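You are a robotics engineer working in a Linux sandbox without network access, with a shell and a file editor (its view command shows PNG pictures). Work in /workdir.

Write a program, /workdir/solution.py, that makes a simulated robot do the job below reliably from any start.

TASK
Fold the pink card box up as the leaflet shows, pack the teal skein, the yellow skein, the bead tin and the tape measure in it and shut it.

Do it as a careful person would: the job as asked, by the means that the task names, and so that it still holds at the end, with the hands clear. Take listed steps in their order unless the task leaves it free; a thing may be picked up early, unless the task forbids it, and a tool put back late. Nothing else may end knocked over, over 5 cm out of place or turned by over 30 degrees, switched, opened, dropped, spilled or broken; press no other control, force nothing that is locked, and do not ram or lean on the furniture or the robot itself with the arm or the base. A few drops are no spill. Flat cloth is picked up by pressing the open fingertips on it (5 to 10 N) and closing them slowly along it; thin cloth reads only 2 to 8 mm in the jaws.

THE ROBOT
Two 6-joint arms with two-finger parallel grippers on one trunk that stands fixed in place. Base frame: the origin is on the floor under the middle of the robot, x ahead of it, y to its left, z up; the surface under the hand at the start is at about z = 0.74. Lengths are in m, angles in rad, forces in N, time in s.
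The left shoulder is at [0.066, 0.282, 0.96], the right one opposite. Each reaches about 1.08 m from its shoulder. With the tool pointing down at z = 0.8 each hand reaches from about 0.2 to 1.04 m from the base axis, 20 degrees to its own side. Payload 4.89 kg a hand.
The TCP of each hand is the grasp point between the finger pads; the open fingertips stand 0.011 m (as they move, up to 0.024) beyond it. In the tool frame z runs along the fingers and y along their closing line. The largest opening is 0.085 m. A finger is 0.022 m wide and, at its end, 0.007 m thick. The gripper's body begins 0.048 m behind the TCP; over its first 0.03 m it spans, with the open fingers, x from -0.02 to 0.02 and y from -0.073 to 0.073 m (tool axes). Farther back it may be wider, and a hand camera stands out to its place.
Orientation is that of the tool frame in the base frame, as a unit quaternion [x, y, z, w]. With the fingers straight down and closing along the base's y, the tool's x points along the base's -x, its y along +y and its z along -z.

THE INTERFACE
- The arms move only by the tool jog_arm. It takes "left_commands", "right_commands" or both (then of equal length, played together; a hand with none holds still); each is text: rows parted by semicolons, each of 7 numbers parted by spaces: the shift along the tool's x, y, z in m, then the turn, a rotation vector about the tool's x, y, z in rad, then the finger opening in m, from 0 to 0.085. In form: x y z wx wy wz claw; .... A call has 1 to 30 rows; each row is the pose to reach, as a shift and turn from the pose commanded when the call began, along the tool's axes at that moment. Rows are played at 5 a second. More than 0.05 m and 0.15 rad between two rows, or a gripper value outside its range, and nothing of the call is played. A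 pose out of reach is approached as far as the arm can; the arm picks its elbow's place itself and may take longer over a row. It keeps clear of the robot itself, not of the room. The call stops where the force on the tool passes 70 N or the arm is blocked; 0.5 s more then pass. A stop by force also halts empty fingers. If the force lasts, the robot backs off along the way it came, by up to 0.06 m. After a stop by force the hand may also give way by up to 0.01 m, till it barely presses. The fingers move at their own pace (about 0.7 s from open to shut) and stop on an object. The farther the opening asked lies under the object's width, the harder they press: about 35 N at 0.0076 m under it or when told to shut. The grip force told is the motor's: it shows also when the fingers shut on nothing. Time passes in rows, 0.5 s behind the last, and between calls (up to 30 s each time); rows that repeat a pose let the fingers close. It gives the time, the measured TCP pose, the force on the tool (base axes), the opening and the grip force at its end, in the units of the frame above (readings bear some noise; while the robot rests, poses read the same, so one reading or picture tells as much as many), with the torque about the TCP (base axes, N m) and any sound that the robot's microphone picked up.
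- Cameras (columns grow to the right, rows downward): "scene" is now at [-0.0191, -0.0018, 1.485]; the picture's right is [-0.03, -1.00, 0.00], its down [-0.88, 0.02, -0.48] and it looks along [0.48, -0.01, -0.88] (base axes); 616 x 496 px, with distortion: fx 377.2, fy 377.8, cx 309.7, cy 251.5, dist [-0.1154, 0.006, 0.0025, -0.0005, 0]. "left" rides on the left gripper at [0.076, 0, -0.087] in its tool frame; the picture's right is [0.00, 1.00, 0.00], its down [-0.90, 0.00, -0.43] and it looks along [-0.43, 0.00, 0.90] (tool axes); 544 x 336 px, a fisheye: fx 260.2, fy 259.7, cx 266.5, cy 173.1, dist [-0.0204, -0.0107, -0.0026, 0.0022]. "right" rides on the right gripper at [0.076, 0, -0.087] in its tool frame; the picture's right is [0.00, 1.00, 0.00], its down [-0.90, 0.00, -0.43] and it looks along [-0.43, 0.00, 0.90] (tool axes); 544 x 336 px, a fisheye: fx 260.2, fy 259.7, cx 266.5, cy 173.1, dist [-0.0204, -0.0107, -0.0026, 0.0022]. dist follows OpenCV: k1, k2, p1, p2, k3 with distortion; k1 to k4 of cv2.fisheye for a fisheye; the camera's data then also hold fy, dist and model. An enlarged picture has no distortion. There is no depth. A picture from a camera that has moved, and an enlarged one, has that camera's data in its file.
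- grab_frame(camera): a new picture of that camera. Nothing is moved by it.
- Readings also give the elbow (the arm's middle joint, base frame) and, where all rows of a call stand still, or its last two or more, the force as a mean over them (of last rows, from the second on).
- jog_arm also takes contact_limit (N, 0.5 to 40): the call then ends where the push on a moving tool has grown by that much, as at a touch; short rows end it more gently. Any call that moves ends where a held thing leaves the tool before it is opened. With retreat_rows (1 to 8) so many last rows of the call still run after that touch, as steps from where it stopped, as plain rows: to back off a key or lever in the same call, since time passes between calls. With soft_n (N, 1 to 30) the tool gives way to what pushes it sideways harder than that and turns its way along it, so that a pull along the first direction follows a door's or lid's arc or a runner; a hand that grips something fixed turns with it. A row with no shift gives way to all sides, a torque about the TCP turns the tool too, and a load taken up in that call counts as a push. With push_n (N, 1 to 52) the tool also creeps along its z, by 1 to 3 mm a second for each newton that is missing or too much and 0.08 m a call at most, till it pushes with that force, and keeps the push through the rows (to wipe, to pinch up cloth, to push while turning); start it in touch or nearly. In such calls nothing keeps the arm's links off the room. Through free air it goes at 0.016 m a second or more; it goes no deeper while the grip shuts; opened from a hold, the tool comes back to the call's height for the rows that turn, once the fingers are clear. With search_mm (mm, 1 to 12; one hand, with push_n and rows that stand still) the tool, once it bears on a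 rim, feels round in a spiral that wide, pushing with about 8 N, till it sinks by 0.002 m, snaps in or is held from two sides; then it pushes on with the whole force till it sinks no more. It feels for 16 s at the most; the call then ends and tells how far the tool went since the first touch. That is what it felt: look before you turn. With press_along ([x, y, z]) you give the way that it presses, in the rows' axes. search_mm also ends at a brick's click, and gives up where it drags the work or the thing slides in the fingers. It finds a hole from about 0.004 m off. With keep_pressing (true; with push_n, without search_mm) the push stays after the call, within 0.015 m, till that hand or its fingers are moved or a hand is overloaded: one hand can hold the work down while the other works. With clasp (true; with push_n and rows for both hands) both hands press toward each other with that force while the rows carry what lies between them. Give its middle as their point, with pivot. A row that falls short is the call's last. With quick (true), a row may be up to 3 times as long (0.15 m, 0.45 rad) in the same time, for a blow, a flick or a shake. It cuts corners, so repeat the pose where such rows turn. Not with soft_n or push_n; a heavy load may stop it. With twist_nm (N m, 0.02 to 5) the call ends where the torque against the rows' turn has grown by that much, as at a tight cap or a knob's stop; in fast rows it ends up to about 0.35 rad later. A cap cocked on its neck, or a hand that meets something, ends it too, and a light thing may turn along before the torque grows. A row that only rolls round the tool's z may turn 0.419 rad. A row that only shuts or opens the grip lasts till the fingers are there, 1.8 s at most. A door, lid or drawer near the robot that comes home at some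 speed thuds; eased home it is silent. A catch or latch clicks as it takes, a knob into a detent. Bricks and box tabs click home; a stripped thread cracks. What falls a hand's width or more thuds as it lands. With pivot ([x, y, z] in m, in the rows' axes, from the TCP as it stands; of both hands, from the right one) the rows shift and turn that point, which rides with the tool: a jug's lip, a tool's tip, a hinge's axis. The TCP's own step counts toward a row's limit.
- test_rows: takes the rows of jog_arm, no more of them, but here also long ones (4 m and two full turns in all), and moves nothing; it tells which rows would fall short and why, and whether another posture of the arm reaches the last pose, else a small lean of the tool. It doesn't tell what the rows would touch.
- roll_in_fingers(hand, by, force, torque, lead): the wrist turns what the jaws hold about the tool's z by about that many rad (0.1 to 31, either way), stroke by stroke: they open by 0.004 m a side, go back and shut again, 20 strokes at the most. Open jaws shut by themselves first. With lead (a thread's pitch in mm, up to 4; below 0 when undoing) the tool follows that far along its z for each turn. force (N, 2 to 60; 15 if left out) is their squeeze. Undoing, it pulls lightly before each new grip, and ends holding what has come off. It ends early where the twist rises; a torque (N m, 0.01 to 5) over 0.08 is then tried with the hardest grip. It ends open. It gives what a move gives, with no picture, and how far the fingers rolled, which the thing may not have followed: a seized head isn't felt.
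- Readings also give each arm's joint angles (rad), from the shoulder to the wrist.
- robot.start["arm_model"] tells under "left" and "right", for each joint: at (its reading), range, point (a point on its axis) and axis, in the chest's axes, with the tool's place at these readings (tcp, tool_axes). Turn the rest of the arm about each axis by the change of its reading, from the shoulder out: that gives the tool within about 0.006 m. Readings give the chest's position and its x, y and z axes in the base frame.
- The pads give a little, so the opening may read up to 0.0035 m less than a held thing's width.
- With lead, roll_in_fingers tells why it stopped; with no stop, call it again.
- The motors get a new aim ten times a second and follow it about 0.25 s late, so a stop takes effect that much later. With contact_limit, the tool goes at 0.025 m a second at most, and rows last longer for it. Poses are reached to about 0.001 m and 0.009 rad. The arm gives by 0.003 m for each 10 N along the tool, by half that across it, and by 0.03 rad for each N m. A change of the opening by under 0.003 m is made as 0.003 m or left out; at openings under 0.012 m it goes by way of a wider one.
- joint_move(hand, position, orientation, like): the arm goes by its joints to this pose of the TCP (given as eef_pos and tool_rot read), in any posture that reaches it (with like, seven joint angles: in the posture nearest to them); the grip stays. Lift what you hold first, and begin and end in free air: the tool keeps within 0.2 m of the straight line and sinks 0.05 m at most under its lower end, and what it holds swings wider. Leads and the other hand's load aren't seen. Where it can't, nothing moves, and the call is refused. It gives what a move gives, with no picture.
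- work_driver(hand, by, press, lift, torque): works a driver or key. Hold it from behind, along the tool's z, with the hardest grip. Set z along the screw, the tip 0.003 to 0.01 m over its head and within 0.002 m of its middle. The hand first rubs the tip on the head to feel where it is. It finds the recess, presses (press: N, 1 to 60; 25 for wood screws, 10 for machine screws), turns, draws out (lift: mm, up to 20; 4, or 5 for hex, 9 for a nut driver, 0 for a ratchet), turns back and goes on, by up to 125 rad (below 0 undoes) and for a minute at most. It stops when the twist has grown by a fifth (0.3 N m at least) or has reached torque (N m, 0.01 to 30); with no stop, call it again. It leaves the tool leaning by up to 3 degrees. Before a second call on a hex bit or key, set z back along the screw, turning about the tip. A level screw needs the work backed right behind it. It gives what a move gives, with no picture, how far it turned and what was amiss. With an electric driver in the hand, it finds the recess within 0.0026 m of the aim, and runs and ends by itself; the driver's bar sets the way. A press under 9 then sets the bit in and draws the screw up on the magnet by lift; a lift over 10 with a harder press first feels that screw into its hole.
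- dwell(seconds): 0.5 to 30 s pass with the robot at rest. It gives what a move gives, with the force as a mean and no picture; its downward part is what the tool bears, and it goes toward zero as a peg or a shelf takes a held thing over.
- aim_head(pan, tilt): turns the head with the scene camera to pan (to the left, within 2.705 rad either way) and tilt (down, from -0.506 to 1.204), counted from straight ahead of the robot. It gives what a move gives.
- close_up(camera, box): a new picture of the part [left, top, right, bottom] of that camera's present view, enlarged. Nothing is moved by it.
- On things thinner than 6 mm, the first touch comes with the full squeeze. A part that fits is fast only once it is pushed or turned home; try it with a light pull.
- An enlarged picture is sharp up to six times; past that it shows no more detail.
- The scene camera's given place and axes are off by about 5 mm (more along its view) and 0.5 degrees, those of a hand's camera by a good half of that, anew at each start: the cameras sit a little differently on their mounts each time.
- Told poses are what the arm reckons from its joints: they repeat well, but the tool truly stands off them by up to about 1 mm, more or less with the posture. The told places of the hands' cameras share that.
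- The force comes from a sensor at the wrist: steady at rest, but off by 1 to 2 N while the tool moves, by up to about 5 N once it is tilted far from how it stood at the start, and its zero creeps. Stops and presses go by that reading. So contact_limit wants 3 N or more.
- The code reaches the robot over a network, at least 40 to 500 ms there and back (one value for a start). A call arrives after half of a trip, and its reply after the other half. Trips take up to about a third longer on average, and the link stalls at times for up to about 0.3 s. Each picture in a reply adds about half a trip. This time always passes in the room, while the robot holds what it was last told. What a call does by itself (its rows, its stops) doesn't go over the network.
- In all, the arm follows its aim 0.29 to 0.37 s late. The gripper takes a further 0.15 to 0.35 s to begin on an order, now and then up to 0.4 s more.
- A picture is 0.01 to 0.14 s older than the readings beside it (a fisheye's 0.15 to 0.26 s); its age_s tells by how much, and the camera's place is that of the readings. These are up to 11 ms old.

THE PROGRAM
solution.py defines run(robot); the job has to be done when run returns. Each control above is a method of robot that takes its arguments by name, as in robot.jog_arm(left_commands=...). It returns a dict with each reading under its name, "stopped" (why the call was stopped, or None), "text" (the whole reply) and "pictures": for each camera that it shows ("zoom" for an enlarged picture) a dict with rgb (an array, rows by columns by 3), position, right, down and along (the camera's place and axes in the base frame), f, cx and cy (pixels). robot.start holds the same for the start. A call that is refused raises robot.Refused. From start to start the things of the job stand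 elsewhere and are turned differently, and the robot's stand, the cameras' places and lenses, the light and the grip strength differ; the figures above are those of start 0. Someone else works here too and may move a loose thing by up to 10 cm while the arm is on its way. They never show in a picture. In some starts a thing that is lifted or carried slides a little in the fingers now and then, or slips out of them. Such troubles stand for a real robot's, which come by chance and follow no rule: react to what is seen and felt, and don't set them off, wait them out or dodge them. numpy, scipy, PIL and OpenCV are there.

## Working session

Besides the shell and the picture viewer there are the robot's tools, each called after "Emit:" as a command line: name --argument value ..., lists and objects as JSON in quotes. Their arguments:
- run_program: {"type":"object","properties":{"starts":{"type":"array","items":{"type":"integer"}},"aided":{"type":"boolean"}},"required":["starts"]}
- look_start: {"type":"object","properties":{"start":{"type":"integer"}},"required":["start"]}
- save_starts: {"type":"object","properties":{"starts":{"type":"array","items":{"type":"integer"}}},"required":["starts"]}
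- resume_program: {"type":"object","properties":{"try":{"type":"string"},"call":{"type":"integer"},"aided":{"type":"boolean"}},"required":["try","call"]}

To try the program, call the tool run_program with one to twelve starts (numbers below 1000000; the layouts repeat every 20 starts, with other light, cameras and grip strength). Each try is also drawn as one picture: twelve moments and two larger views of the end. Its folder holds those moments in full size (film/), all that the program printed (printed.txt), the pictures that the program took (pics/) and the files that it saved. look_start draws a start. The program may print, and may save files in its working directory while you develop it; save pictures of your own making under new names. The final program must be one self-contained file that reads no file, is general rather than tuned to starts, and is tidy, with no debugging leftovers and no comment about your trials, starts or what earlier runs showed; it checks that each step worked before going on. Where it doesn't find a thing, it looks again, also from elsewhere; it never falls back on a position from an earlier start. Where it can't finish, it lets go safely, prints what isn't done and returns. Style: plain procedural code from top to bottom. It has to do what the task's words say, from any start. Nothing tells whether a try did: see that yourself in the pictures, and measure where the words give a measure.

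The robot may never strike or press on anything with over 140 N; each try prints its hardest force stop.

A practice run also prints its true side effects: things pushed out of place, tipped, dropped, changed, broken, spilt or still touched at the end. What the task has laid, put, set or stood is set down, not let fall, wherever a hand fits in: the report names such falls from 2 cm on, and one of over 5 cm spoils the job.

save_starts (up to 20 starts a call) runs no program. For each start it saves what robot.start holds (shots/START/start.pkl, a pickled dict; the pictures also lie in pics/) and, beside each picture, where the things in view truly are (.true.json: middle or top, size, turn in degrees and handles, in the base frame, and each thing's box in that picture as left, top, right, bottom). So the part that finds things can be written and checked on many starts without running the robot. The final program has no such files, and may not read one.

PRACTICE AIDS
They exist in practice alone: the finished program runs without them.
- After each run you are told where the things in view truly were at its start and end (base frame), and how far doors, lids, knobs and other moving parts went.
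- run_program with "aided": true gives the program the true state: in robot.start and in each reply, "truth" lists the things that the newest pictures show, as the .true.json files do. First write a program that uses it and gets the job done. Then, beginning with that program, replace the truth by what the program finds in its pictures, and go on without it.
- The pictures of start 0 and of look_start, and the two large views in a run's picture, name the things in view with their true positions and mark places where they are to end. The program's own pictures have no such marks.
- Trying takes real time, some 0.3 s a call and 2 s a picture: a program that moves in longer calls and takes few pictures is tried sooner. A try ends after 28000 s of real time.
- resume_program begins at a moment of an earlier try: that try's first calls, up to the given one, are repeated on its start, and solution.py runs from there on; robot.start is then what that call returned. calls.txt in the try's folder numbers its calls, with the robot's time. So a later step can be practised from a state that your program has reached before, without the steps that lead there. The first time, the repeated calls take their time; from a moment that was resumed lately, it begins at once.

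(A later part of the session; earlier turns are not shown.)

```bash
cd /workdir; ls; ls src dev runs | head -150; wc -l src/*.py
```

```text
__pycache__
dev
pics
runs
shots
solution.py
src
start0
dev:
col.py
e1.py
e10.py
e11.py
e12.py
e13.py
e14.py
e15.py
e16.py
e17.py
e18.py
e19.py
e2.py
e20.py
e21.py
e22.py
e23.py
e24.py
e25.py
e3.py
e4.py
e5.py
e6.py
e7.py
e8.py
e9.py
geo.py
hook.py
lay.py
lib0.py
lib1.py
m0.png
m1.png
mk
mont.py
ov.py
port.png
port.py
rect.png
rect.py
sheet.png
sheet.py
t1.py
t2.py
t3.py
top.png
top.py
v1.py
v2.py
v3.py
v4.py
v5.py
v6.py

runs:
002_start0
003_start6
004_start6
005_start6
006_start6
007_start6
008_start6
009_start6
010_start6
011_start6
012_start6
013_start6
014_start6
015_start6
016_start6
017_start6
018_start6
019_start6
020_start6
021_start6
022_start6
023_start6
024_start6
025_start6
026_start6
027_start6
028_start6
029_start6
030_start6
031_start6
032_start6
033_start6
034_start6
035_start6
036_start15
036_start5
037_start15
038_start5
039_start15
039_start8
040_start15
040_start16
040_start3
040_start5

src:
p1_model.py
p2_motion.py
p3_vision.py
p4_place.py
p5_fold.py
p9_run.py
  121 src/p1_model.py
  201 src/p2_motion.py
  189 src/p3_vision.py
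   80 src/p4_place.py
  315 src/p5_fold.py
   61 src/p9_run.py
  967 total
```

```bash
cd /workdir; cat src/p1_model.py src/p2_motion.py
```

```text
"""Fold the pink card box as its leaflet shows, pack the kit into it and shut it.

Lengths are in mm, angles in degrees and forces in N. The box frame has its origin on
the table under the middle of the base, Y toward the lid, X to the right as seen from
the front wall and Z up. A panel's angle is 0 when flat and 90 when folded square.
"""
import re

import cv2
import numpy as np
from scipy import ndimage, sparse
from scipy.sparse.csgraph import dijkstra
from scipy.spatial.transform import Rotation

HANDS = ("left", "right")
SIGN = {"left": -1, "right": 1}
SIDE = {-1: "left", 1: "right"}
UP = np.array([0.0, 0.0, 1.0])

S = {}      # the robot, its last readings, the hands' aims and the map of the table
FIT = {}    # all that is fitted to pictures: the box's pose and angles, the cameras' errors


class Failed(Exception):
    """A step went wrong."""


def unit(vector):
    return np.asarray(vector, float) / np.linalg.norm(vector)


def heading(azimuth):
    return np.array([np.cos(np.radians(azimuth)), np.sin(np.radians(azimuth)), 0.0])


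def turned(axis, angle):
    return Rotation.from_rotvec(np.asarray(axis) * np.radians(angle)).as_matrix()


def wrapped(angle):
    return (angle + 180) % 360 - 180


def rectangle(x0, x1, y0, y1):
    return [(x0, y0), (x1, y0), (x1, y1), (x0, y1)]


# ---------------------------------------------------------------- the box

def panel_table():
    """name: (parent, point on the crease, azimuth away from it, outline on the flat blank).

    The first edge of each outline is the panel's crease.
    """
    panels = {
        "base": (None, (0, 0), 0, rectangle(-81.5, 81.5, -61.5, 61.5)),
        "front": ("base", (0, -61.5), 270, rectangle(-83, 83, -61.5, -109.4)),
        "top": ("front", (0, -109.4), 270, rectangle(-79, 79, -109.4, -116.7)),
        "inner": ("top", (0, -116.7), 270, [(-79, -116.7), (79, -116.7), (76, -162.5), (-76, -162.5)]),
        "back": ("base", (0, 61.5), 90, rectangle(-81.5, 81.5, 61.5, 109.3)),
        "lid": ("back", (0, 109.3), 90, rectangle(-78, 78, 109.3, 222.4)),
        "flap": ("lid", (0, 222.4), 90, [(-72, 222.4), (72, 222.4), (61, 262.5), (-61, 262.5)]),
    }
    for hand, s in SIGN.items():
        half = {
            " side": ("base", (81.5, 0), 90 - 90 * s, [(81.5, -59), (81.5, 59), (130, 59), (130, -59)]),
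            " front ear": (hand + " side", (0, -58), 270,
                           [(84, -58), (128.5, -58), (128.5, -98), (118.5, -118), (84, -118)]),
            " back ear": (hand + " side", (0, 58), 90,
                          [(84, 58), (128.5, 58), (128.5, 94), (118.5, 114), (84, 114)]),
            " wing": ("lid", (77, 0), 90 - 90 * s,
                      [(77, 116), (77, 215.5), (117.3, 201), (117.3, 160), (108.5, 142), (97, 127.5)]),
            " tab": ("inner", (0, -162.5), 270, rectangle(28, 61.5, -162.5, -165.5)),
        }
        for name, (parent, (x, y), azimuth, outline) in half.items():
            panels[hand + name] = (parent, (s * x, y), azimuth, [(s * a, b) for a, b in outline])
    return panels


PANELS = panel_table()
HALF_CARD = 1.5


def box_frame(fit=FIT):
    return np.array([fit["x"], fit["y"], fit["z"]]), turned(UP, fit["yaw"])


def in_world(point):
    origin, axes = box_frame()
    return origin + axes @ point


def panel_frames(fit):
    """Where each panel's middle plane is: name -> (origin, axes) of its flat coordinates."""
    origin, axes = box_frame(fit)
    frames = {None: (origin + UP * HALF_CARD, axes)}
    for name, (parent, crease, azimuth, _) in PANELS.items():
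        origin, axes = frames[parent]
        fold = turned(heading(azimuth - 90), fit[name])
        crease = np.array([*crease, 0.0])
        frames[name] = (origin + axes @ (crease - fold @ crease), axes @ fold)
    return frames


def box_faces(fit):
    """The card's surfaces as (corners, outward normal, is pink); cut edges are not pink."""
    frames, faces = panel_frames(fit), []
    for name, (parent, _, _, outline) in PANELS.items():
        origin, axes = frames[name]
        corners = origin + np.array(outline, float) @ axes[:, :2].T
        for normal, before in ((side * axes[:, 2], side * frames[parent][1][:, 2]) for side in (1, -1)):
            faces.append((corners + HALF_CARD * normal, normal, True))
            if parent:
                crease = np.vstack([corners[:2] + HALF_CARD * normal, corners[1::-1] + HALF_CARD * before])
                faces.append((crease, normal + before, True))
        if name.endswith((" ear", " side", " wing")):
            edge = corners[1:3] if name.endswith(" ear") else corners[2:4]
            lift = HALF_CARD * axes[:, 2]
            faces.append((np.vstack([edge + lift, edge[::-1] - lift]), edge.mean(0) - corners.mean(0), False))
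    return faces


# ---------------------------------------------------------------- moving the hands
# A pose is (TCP position, tool axes as columns, finger opening) in the robot's frame.

STIFFNESS = 2.6     # N per mm that a fingertip gives
WRIST_RANGE = 168   # how far the last joint may turn either way


def call(name, **arguments):
    reply = getattr(S["robot"], name)(**arguments)
    if "left_eef_pos" in reply:
        S["reading"] = reply
    S["clicks"] += sum(line.count("click") for line in reply["text"].splitlines() if "heard" in line)
    return reply


def measured(hand):
    reading = S["reading"]
    return (1000 * np.array(reading[hand + "_eef_pos"]),
            Rotation.from_quat(reading[hand + "_tool_rot"]).as_matrix(),
            float(np.clip(1000 * reading[hand + "_width"], 0, 85)))


def force(hand):
    """The force on the hand, in the box frame."""
    return box_frame()[1].T @ (S["reading"][hand + "_ft_force"] - S["tare"][hand])


def tip_depth(opening):
    """How far the fingertips stand beyond the TCP."""
    return np.sqrt(57.5 ** 2 - (opening / 2 - 5.7) ** 2) - 33


def tip_of(pose):
    return pose[0] + pose[1][:, 2] * tip_depth(pose[2])


def tool_axes(fingers, camera):
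    z = unit(fingers)
    x = unit(camera - z * np.dot(camera, z))
    return np.column_stack([x, np.cross(z, x), z])


def leaning(angle, azimuth):
    """Where the fingers point when the hand leans from the vertical toward the azimuth."""
    return -heading(azimuth) * np.sin(np.radians(angle)) - UP * np.cos(np.radians(angle))


def world_pose(tip, fingers, camera, opening=0.0):
    """The pose with the fingertips' middle at tip and the camera on the given side."""
    axes = tool_axes(fingers, camera)
    return tip - axes[:, 2] * tip_depth(opening), axes, opening


def box_pose(tip, fingers, camera, opening=0.0):
    """The same, given in the box frame."""
    axes = box_frame()[1]
    return world_pose(in_world(tip), axes @ fingers, axes @ camera, opening)


def panel_pose(fit, panel, tip, fingers, camera, opening):
    """The same, given on the flat blank and folded along with the panel."""
    origin, axes = panel_frames(fit)[panel]
    return world_pose(origin + axes @ tip, axes @ fingers, axes @ camera, opening)


def edge_pose(point, azimuth, lean, opening=0.0, spin=0):
    """Leaning toward the azimuth, the fingertips' inner edge at the point, the camera spun away from outside."""
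    outward = heading(azimuth) * np.cos(np.radians(lean)) - UP * np.sin(np.radians(lean))
    return box_pose(point + 11 * outward, leaning(lean, azimuth), heading(azimuth + spin), opening)


def shifted(pose, offset):
    """The pose moved by an offset in the box frame."""
    return pose[0] + box_frame()[1] @ offset, pose[1], pose[2]


def opened(pose, opening):
    return pose[0], pose[1], opening


def raised(pose, height):
    """The pose with its fingertips at least so high over the table."""
    return shifted(pose, UP * max(0, FIT["z"] + height - tip_of(pose)[2]))


def arm_foot(hand):
    return np.array([60.0, -420.0 * SIGN[hand]])


def wrist_middle(hand, position, fingers):
    """The tool's axes when the last joint is in the middle of its range."""
    x, y = (position - 242 * fingers)[:2] - arm_foot(hand)
    azimuth = np.degrees(np.arctan2(y, x) - SIGN[hand] * np.arcsin(min(1, 134 / np.hypot(x, y))))
    return tool_axes(fingers, np.cross(heading(azimuth + 90), fingers))


def wrist_angle(hand, pose):
    x = wrist_middle(hand, pose[0], pose[1][:, 2]).T @ pose[1][:, 0]
    return np.degrees(np.arctan2(x[1], x[0]))


def route(hand, goal):
    """Poses from the hand's aim to the goal that keep the last joint off its stops."""
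    start, poses = S["aim"][hand], []
    first, last = wrist_angle(hand, start), wrist_angle(hand, goal)
    for share in np.linspace(0, 1, 7)[1:]:
        position = start[0] + share * (goal[0] - start[0])
        fingers = unit(start[1][:, 2] + share * (goal[1][:, 2] - start[1][:, 2]))
        axes = wrist_middle(hand, position, fingers) @ turned(UP, first + share * (last - first))
        poses.append((position, axes, start[2] + min(1, 2 * share) * (goal[2] - start[2])))
    return poses


def in_steps(paths, step, turn):
    """Equally long lists of poses for the hands, no more than step and turn apart."""
    rows, last = {hand: [] for hand in paths}, {hand: S["aim"][hand] for hand in paths}
    for i in range(max(map(len, paths.values()))):
        goals = {hand: path[min(i, len(path) - 1)] for hand, path in paths.items()}
        turns = {hand: Rotation.from_matrix(last[hand][1].T @ goals[hand][1]).as_rotvec(degrees=True)
                 for hand in paths}
        count = max(max(np.linalg.norm(goals[hand][0] - last[hand][0]) / step,
                        np.linalg.norm(turns[hand]) / turn, 1) for hand in paths)
        for share in np.linspace(0, 1, int(np.ceil(count)) + 1)[1:]:
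            for hand in paths:
                (position, axes, opening), goal = last[hand], goals[hand]
                rows[hand].append((position + share * (goal[0] - position), axes @ turned(turns[hand], share),
                                   opening + share * (goal[2] - opening)))
        last = goals
    return rows


def row_text(hand, poses):
    origin, axes, _ = S["aim"][hand]
    rows = [(*axes.T @ (position - origin) / 1000, *Rotation.from_matrix(axes.T @ turn).as_rotvec(),
             np.clip(opening, 0, 85) / 1000) for position, turn, opening in poses]
    return "; ".join(" ".join(f"{value:.5f}" for value in row) for row in rows)


def take_stock(hands):
    """Count further moves from where these hands really are."""
    for hand in hands:
        S["aim"][hand] = opened(measured(hand), S["aim"][hand][2])


def move(paths, step=30, turn=7.5, carrying=False, **options):
    """Lead the hands together through their lists of poses; True if a touch ended it early."""
    for _ in range(20):
        rows, aims = in_steps(paths, step, turn), dict(S["aim"])
        stopped = call("jog_arm", **{hand + "_commands": row_text(hand, poses[:30]) for hand, poses in rows.items()},
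                       **options)["stopped"]
        if not stopped:
            S["aim"].update({hand: poses[:30][-1] for hand, poses in rows.items()})
            paths = {hand: poses[30:] for hand, poses in rows.items() if poses[30:]}
            if not paths:
                return False
            continue
        take_stock(HANDS)
        if "left the tool" not in stopped and "contact_limit" in options:
            return True
        if "left the tool" not in stopped or carrying:
            raise Failed(stopped)
        # The fingertips merely came off the card. Go on, and give the other hand its aim back.
        done = int(re.search(r"\d+", stopped).group())
        paths = {hand: rows[hand][done:] or rows[hand][-1:] if hand in rows else [aims[hand]] for hand in HANDS}
    raise Failed("the arm keeps stopping")


def check_arrival(goals):
    take_stock(goals)
    for hand, goal in goals.items():
        if np.linalg.norm(S["aim"][hand][0] - goal[0]) > 8:
            raise Failed(f"the {hand} hand did not reach its place")


def travel(goals, height, carrying=False):
    """Take the hands up to the height, across and down to their goals."""
    lifts = {hand: [raised(S["aim"][hand], height)] for hand in goals}
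    if any(lift[0][0][2] > S["aim"][hand][0][2] + 2 for hand, lift in lifts.items()):
        move(lifts, carrying=carrying)
    routes = {hand: route(hand, raised(goal, height)) + [goal] * 3 for hand, goal in goals.items()}
    if any(abs(wrist_angle(hand, goal) - wrist_angle(hand, S["aim"][hand])) > 140 for hand, goal in goals.items()):
        move({hand: poses[:3] for hand, poses in routes.items()}, step=40, carrying=carrying)
        routes = {hand: poses[3:] for hand, poses in routes.items()}
    move(routes, step=40, carrying=carrying)
    check_arrival(goals)


def hover():
    """A height at which the fingertips pass over the box."""
    return max(70, box_corners()[:, 2].max() - FIT["z"] + 25)


def rise(*hands):
    move({hand: [raised(S["aim"][hand], hover())] for hand in hands}, step=20)


def park(*hands):
    """Take the hands high up to their own sides, out of the head camera's view of the work."""
    travel({hand: world_pose(np.array([470, -290 * SIGN[hand], FIT["z"] + 320]), -UP, heading(180), 50)
            for hand in hands}, hover())
```

```bash
cd /workdir; cat src/p3_vision.py src/p4_place.py
```

```text
# ---------------------------------------------------------------- seeing
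# A view is an undistorted picture with its camera's data and its colours sorted out.

CELL = 5                                    # of the map of the table
MAP_X = np.arange(50, 1200, CELL)
MAP_Y = np.arange(-650, 651, CELL)
POSE = ["x", "y", "yaw"]
CAMERA_ERRORS = {(camera, number): doubt * (1 if number < 3 else 0.1)       # three shifts, three turns
                 for camera, doubt in (("scene", 5), ("left", 3), ("right", 3)) for number in range(6)}


def colours(rgb):
    """Two hues that hardly change with the light: green to magenta, and blue to red."""
    red, green, blue = np.log(cv2.GaussianBlur(rgb.astype("f4"), (0, 0), 0.8) + 4).transpose(2, 0, 1)
    return (red + blue) / 2 - green, (red - blue) / 2


def disc(radius):
    return cv2.getStructuringElement(cv2.MORPH_ELLIPSE, (2 * int(round(radius)) + 1,) * 2)


def sort_colours(view, target):
    """Mark card and table; whatever else is more than a thin line counts as unknown."""
    view["scale"] = view["f"] / np.linalg.norm(target - view["position"])
    magenta, warm = colours(view["rgb"])
    bright = cv2.GaussianBlur(view["rgb"], (0, 0), 0.8).max(2)
    usual = (warm > -0.08) & (warm < 0.33)
    green = usual & (magenta + warm / 4 < -0.055) & (magenta > -0.25) & (bright < 245)
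    pink = np.clip((magenta - 0.04) / 0.06, 0, 1) * usual
    view["plain"] = green | (pink > 0.5)
    # The hands and arms reflect the colours round them, but dimmer and paler.
    level, tint = (np.median(image[green]) if green.any() else 0 for image in (bright, magenta))
    view["table"] = green & (bright > 0.5 * level) & (magenta < 0.72 * tint)
    view["pink"] = (pink * (bright > 0.45 * level)).astype("f4")
    other = ((view["pink"] < 0.5) & ~view["table"]).astype("u1")
    other = cv2.morphologyEx(other, cv2.MORPH_OPEN, disc(max(2, 3 * view["scale"])))
    view["known"] = 1 - cv2.dilate(other, disc(3)).astype("f4")
    return view


def camera_axes(picture):
    return np.column_stack([picture[axis] for axis in ("right", "down", "along")])


def take_view(camera, box, target):
    picture = call("close_up", camera=camera, box=[int(edge) for edge in box])["pictures"]["zoom"]
    view = {"camera": camera, "rgb": picture["rgb"], "f": picture["f"], "centre": (picture["cx"], picture["cy"]),
            "position": 1000 * np.array(picture["position"]), "axes": camera_axes(picture),
            "mount": np.eye(3) if camera == "scene" else measured(camera)[1]}
    return sort_colours(view, target)


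def scene_view(points=None):
    """The head camera's picture of these points, or all that it sees."""
    picture = S["first"]["scene"]
    size = np.array(picture["rgb"].shape[1::-1])
    if points is None:
        return take_view("scene", [0, 0, *size], np.array([550, 0, FIT["z"]]))
    lens = np.array([[picture["f"], 0, picture["cx"]], [0, picture["f"], picture["cy"]], [0, 0, 1]])
    rays = (points / 1000 - picture["position"]) @ camera_axes(picture)
    pixels = cv2.projectPoints(rays, np.zeros(3), np.zeros(3), lens, np.array(picture["dist"]))[0][:, 0]
    low, high = np.clip(pixels.min(0) - 12, 0, size - 40), np.clip(pixels.max(0) + 12, 40, size)
    return take_view("scene", [*low, *high], points.mean(0))


def hand_view(hand, target):
    height, width = S["first"][hand]["rgb"].shape[:2]
    return take_view(hand, [0.12 * width, 0, 0.86 * width, height], target)


def camera_place(view, fit):
    """The camera's position and axes, corrected by the errors of its mount."""
    error, mount = np.array([fit[view["camera"], i] for i in range(6)]), view["mount"]
    return view["position"] + mount @ error[:3], turned(mount @ error[3:], 1) @ view["axes"]


def project(view, points, fit=FIT):
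    position, axes = camera_place(view, fit)
    rays = (points - position) @ axes
    return view["f"] * rays[..., :2] / np.maximum(rays[..., 2:], 10) + view["centre"]


def from_above(view, image, xs, ys, height):
    """The image as it lies on a level plane: rows along the robot's x, columns along its y."""
    points = np.stack(np.broadcast_arrays(xs[:, None], ys[None], FIT["z"] + height), -1)
    return cv2.remap(image.astype("f4"), project(view, points).astype("f4"), None, cv2.INTER_LINEAR)


def drawn(view, fit):
    """How pink the view would be with the box as in fit."""
    position, axes = camera_place(view, fit)
    height, width = view["pink"].shape
    image = np.zeros((2 * height, 2 * width), "u1")
    for corners, normal, pink in sorted(box_faces(fit), key=lambda face: face[0][:, 2].mean()):
        if normal @ (position - corners[0]) > 0:
            rays = (corners - position) @ axes
            pixels = view["f"] * rays[:, :2] / np.maximum(rays[:, 2:], 10) + view["centre"]
            cv2.fillConvexPoly(image, np.round(32 * pixels + 8).astype("i4"), 255 * pink, cv2.LINE_8, 4)
    return cv2.resize(image, (width, height), interpolation=cv2.INTER_AREA).astype("f4") / 255


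def softened(view, image, blur):
    """The known part of the image, blurred by so many mm and thinned out."""
    size = max(1.0, blur * view["scale"])
    every = int(size)
    return cv2.GaussianBlur(image * view["known"], (0, 0), size)[::every, ::every].ravel() * every


def slope(view, key, blur):
    """How the softened drawing changes with one entry of FIT."""
    camera, number = key if isinstance(key, tuple) else (view["camera"], 0)
    if camera != view["camera"]:
        return 0 * softened(view, view["pink"], blur)
    step = blur * (0.06 if number > 2 and camera == "scene" else 0.2 if number > 2 or key == "yaw" else 0.5)
    before, after = (drawn(view, {**FIT, key: FIT[key] + way * step}) for way in (-1, 1))
    return softened(view, after - before, blur) / (2 * step)


def refine(views, keys, blurs=(6, 3, 1.2), doubts=None):
    """Adjust these entries of FIT till the drawn box matches the views, from coarse to fine.

    doubts says for some keys how far they can be off their present values.
    """
    prior = np.array([FIT[key] for key in keys])
    weight = np.array([(doubts or {}).get(key, 100.0) for key in keys]) ** -2
    for blur in blurs:
        slopes = [np.column_stack([slope(view, key, blur) for key in keys]) for view in views]
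        for _ in range(4):
            normal, pull = np.diag(weight), weight * (prior - [FIT[key] for key in keys])
            for view, jacobian in zip(views, slopes):
                normal = normal + jacobian.T @ jacobian
                pull = pull + jacobian.T @ softened(view, view["pink"] - drawn(view, FIT), blur)
            for key, change in zip(keys, np.linalg.solve(normal, pull)):
                FIT[key] += change


def scan(views, panel):
    """Set the panel to the angle, out of all, that matches the views best."""
    def misfit(angle):
        return sum(np.sum(softened(view, view["pink"] - drawn(view, {**FIT, panel: angle}), 2) ** 2) for view in views)
    FIT[panel] = min([FIT[panel], *range(0, 125, 6)], key=misfit)


def check_match(views):
    """Fail if bare table shows where the box is taken to be."""
    for view in views:
        bare = ((drawn(view, FIT) > 0.5) & view["table"]).astype("u1")
        if cv2.erode(bare, disc(3 * view["scale"])).sum() / view["scale"] ** 2 > 150:
            raise Failed("the box does not look as it should")


def search_box(view):
    """Find the box anywhere on the table, taking its folds as they are in FIT."""
    evidence = from_above(view, view["pink"] - view["table"], MAP_X, MAP_Y, 3)
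    near, best = np.arange(-300, 301, CELL), (-np.inf,)
    for yaw in range(-180, 180, 4):
        shape = from_above(view, drawn(view, {**FIT, "yaw": yaw}), FIT["x"] + near, FIT["y"] + near, 3)
        shape = 1.5 * shape - 0.5 * cv2.dilate(shape, disc(4))
        scores = cv2.filter2D(evidence, -1, shape, borderType=cv2.BORDER_CONSTANT)
        row, column = np.unravel_index(scores.argmax(), scores.shape)
        best = max(best, (scores.max(), float(MAP_X[row]), float(MAP_Y[column]), float(yaw)))
    FIT.update(zip(POSE, best[1:]))
    refine([view], POSE, (12, 6))


def box_corners():
    return np.vstack([corners for corners, _, _ in box_faces(FIT)])



def look(*folded):
    """Fit the box to new pictures; the panels just folded may stand at any angle."""
    corners, before = box_corners(), [FIT[key] for key in POSE]
    views = [scene_view(corners)]
    for hand in HANDS:
        tip = tip_of(measured(hand))
        if np.linalg.norm(corners - tip, axis=1).min() < 170:
            view = hand_view(hand, np.array([*tip[:2], FIT["z"] + 20]))
            if ((corners - view["position"]) @ view["axes"][:, 2]).min() > 10:
                views.append(view)
    for panel in folded:
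        scan(views, panel)
    loose = [panel for panel in PANELS if (panel in folded or FIT[panel] > 3) and panel not in S["locked"]]
    refine(views, POSE + loose, (6, 2.5, 1.2), dict.fromkeys(loose, 1.0))
    S["views"] = views  #DEV
    check_match(views)
    if np.linalg.norm(np.subtract([FIT[key] for key in POSE], before) * [1, 1, 3]) > 25:
        raise Failed("the box has been moved")


# ---------------------------------------------------------------- choosing where to work
# A place is what a stage of the work needs round the box, in the box frame: bare table
# for the fingers, free room, the farthest wrist position and the nearest base position.

PLACES = {
    "tray": {"table": [rectangle(-170, 170, -33, 33), rectangle(-135, 135, -120, 120), rectangle(-30, 30, -193, 0)],
             "room": [], "wrist": 158, "nearest": 375},
    "lid": {"table": [rectangle(-157, 157, 155, 205), rectangle(-33, 33, -30, 303)],
            "room": [], "wrist": 325, "nearest": 310},
    "shut": {"table": [rectangle(-85, 85, -62, 62)],
             "room": [rectangle(-85, 85, 0, 235)], "wrist": 307, "nearest": 375},
}
REACH = 895     # of the wrist from the arm's foot, with the fingers pointing down
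YAWS = np.arange(-180, 180, 5)


def chart_table(view):
    """Note the table's front edge and, for each cell, the distance to the nearest obstacle."""
    table, plain = (from_above(view, view[kind], MAP_X, MAP_Y, 0) for kind in ("table", "plain"))
    S["edge"] = MAP_X[np.argmax(table[:, abs(MAP_Y) < 450].mean(1) > 0.25)]
    plain[MAP_X < S["edge"] + 20] = 1
    blocked = cv2.morphologyEx((cv2.GaussianBlur(plain, (0, 0), 0.8) < 0.4).astype("u1"), cv2.MORPH_OPEN, disc(2))
    labels = ndimage.label(blocked == 0)[0]
    clear = labels == np.bincount(labels[blocked == 0]).argmax()
    S["room"] = CELL * (ndimage.distance_transform_edt(clear) - ndimage.distance_transform_edt(~clear)).astype("f4")
    S["ends"] = MAP_Y[np.flatnonzero(clear[MAP_X > S["edge"] + 40].sum(0) > 20)[[0, -1]]]


def least_under(chart, outlines):
    """For each pose of the box (x and y in steps of two cells, yaw), the chart's least value on the outlines."""
    layers = []
    for yaw in YAWS:
        stencil = np.zeros((141, 141), "u1")
        for outline in outlines:
            cells = np.array(outline, float) @ turned(UP, yaw)[:2, :2].T / CELL + 70
            cv2.polylines(stencil, [np.round(cells[:, ::-1]).astype("i4")], True, 1)
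        layers.append(cv2.erode(chart, stencil, borderType=cv2.BORDER_REPLICATE)[::2, ::2])
    return np.stack(layers, -1)


def footprint():
    """The outlines, in the box frame, of the panels that are low enough to meet something."""
    faces = box_faces({**FIT, "x": 0, "y": 0, "z": 0, "yaw": 0})
    return [corners[:, :2] for corners, _, _ in faces if corners[:, 2].min() < 30]


def plan_slide(place):
    """Poses (x, y, yaw) that take the box round the obstacles to the place; none if it is there."""
    x, y, yaw = np.meshgrid(MAP_X[::2], MAP_Y[::2], YAWS, indexing="ij")
    needs, backward = PLACES[place], np.stack([-np.sin(np.radians(yaw)), np.cos(np.radians(yaw))])
    clearance = least_under(S["room"], footprint())
    wrist = np.stack([x, y]) + needs["wrist"] * backward
    margin = np.minimum.reduce([
        least_under(np.minimum(S["room"], (MAP_X[:, None] - S["edge"]).astype("f4")), needs["table"]),
        least_under(S["room"], needs["room"] + footprint()),
        REACH - np.hypot(wrist[0] - arm_foot("left")[0], arm_foot("left")[1] - abs(wrist[1])),
        x - needs["nearest"], 160 - abs(y), 50 - 4 * abs(wrapped(yaw + 90))])
    start = (abs(x[:, 0, 0] - FIT["x"]).argmin(), abs(y[0, :, 0] - FIT["y"]).argmin(),
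             abs(wrapped(YAWS - FIT["yaw"])).argmin())
    if margin[start] >= min(5, margin.max() - 5):
        return []
    overhang = S["edge"] + 50 - (x + 40 * backward[0])
    toll = 1 + np.exp(np.minimum(np.maximum(20 - clearance, overhang), 90) / 6)
    index = np.arange(x.size).reshape(x.shape)
    pairs = np.hstack([np.stack([a.ravel(), b.ravel()]) for a, b in (
        (index[1:], index[:-1]), (index[:, 1:], index[:, :-1]), (index, np.roll(index, 1, 2)))])
    graph = sparse.csr_matrix((toll.ravel()[pairs].sum(0), pairs), (x.size, x.size))
    costs, before = dijkstra(graph, directed=False, indices=index[start], return_predecessors=True)
    worth = np.minimum(margin, 25) - 0.2 * abs(wrapped(yaw + 90)) - 0.02 * abs(y)
    nodes = [(worth.ravel() - np.log1p(costs)).argmax()]
    while before[nodes[0]] >= 0:
        nodes.insert(0, before[nodes[0]])
    path = np.column_stack([x.ravel()[nodes], y.ravel()[nodes], yaw.ravel()[nodes]]).astype(float)
    S["debug"] = (margin.ravel()[nodes[-1]], clearance.ravel()[nodes].min(), clearance[start], margin[start])  #DEV
    path[0] = [FIT[key] for key in POSE]
    path[:, 2] = np.unwrap(path[:, 2], period=360)
    path[1:-1] = ndimage.uniform_filter1d(path, 3, axis=0)[1:-1]
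    return list(path[1:])
```

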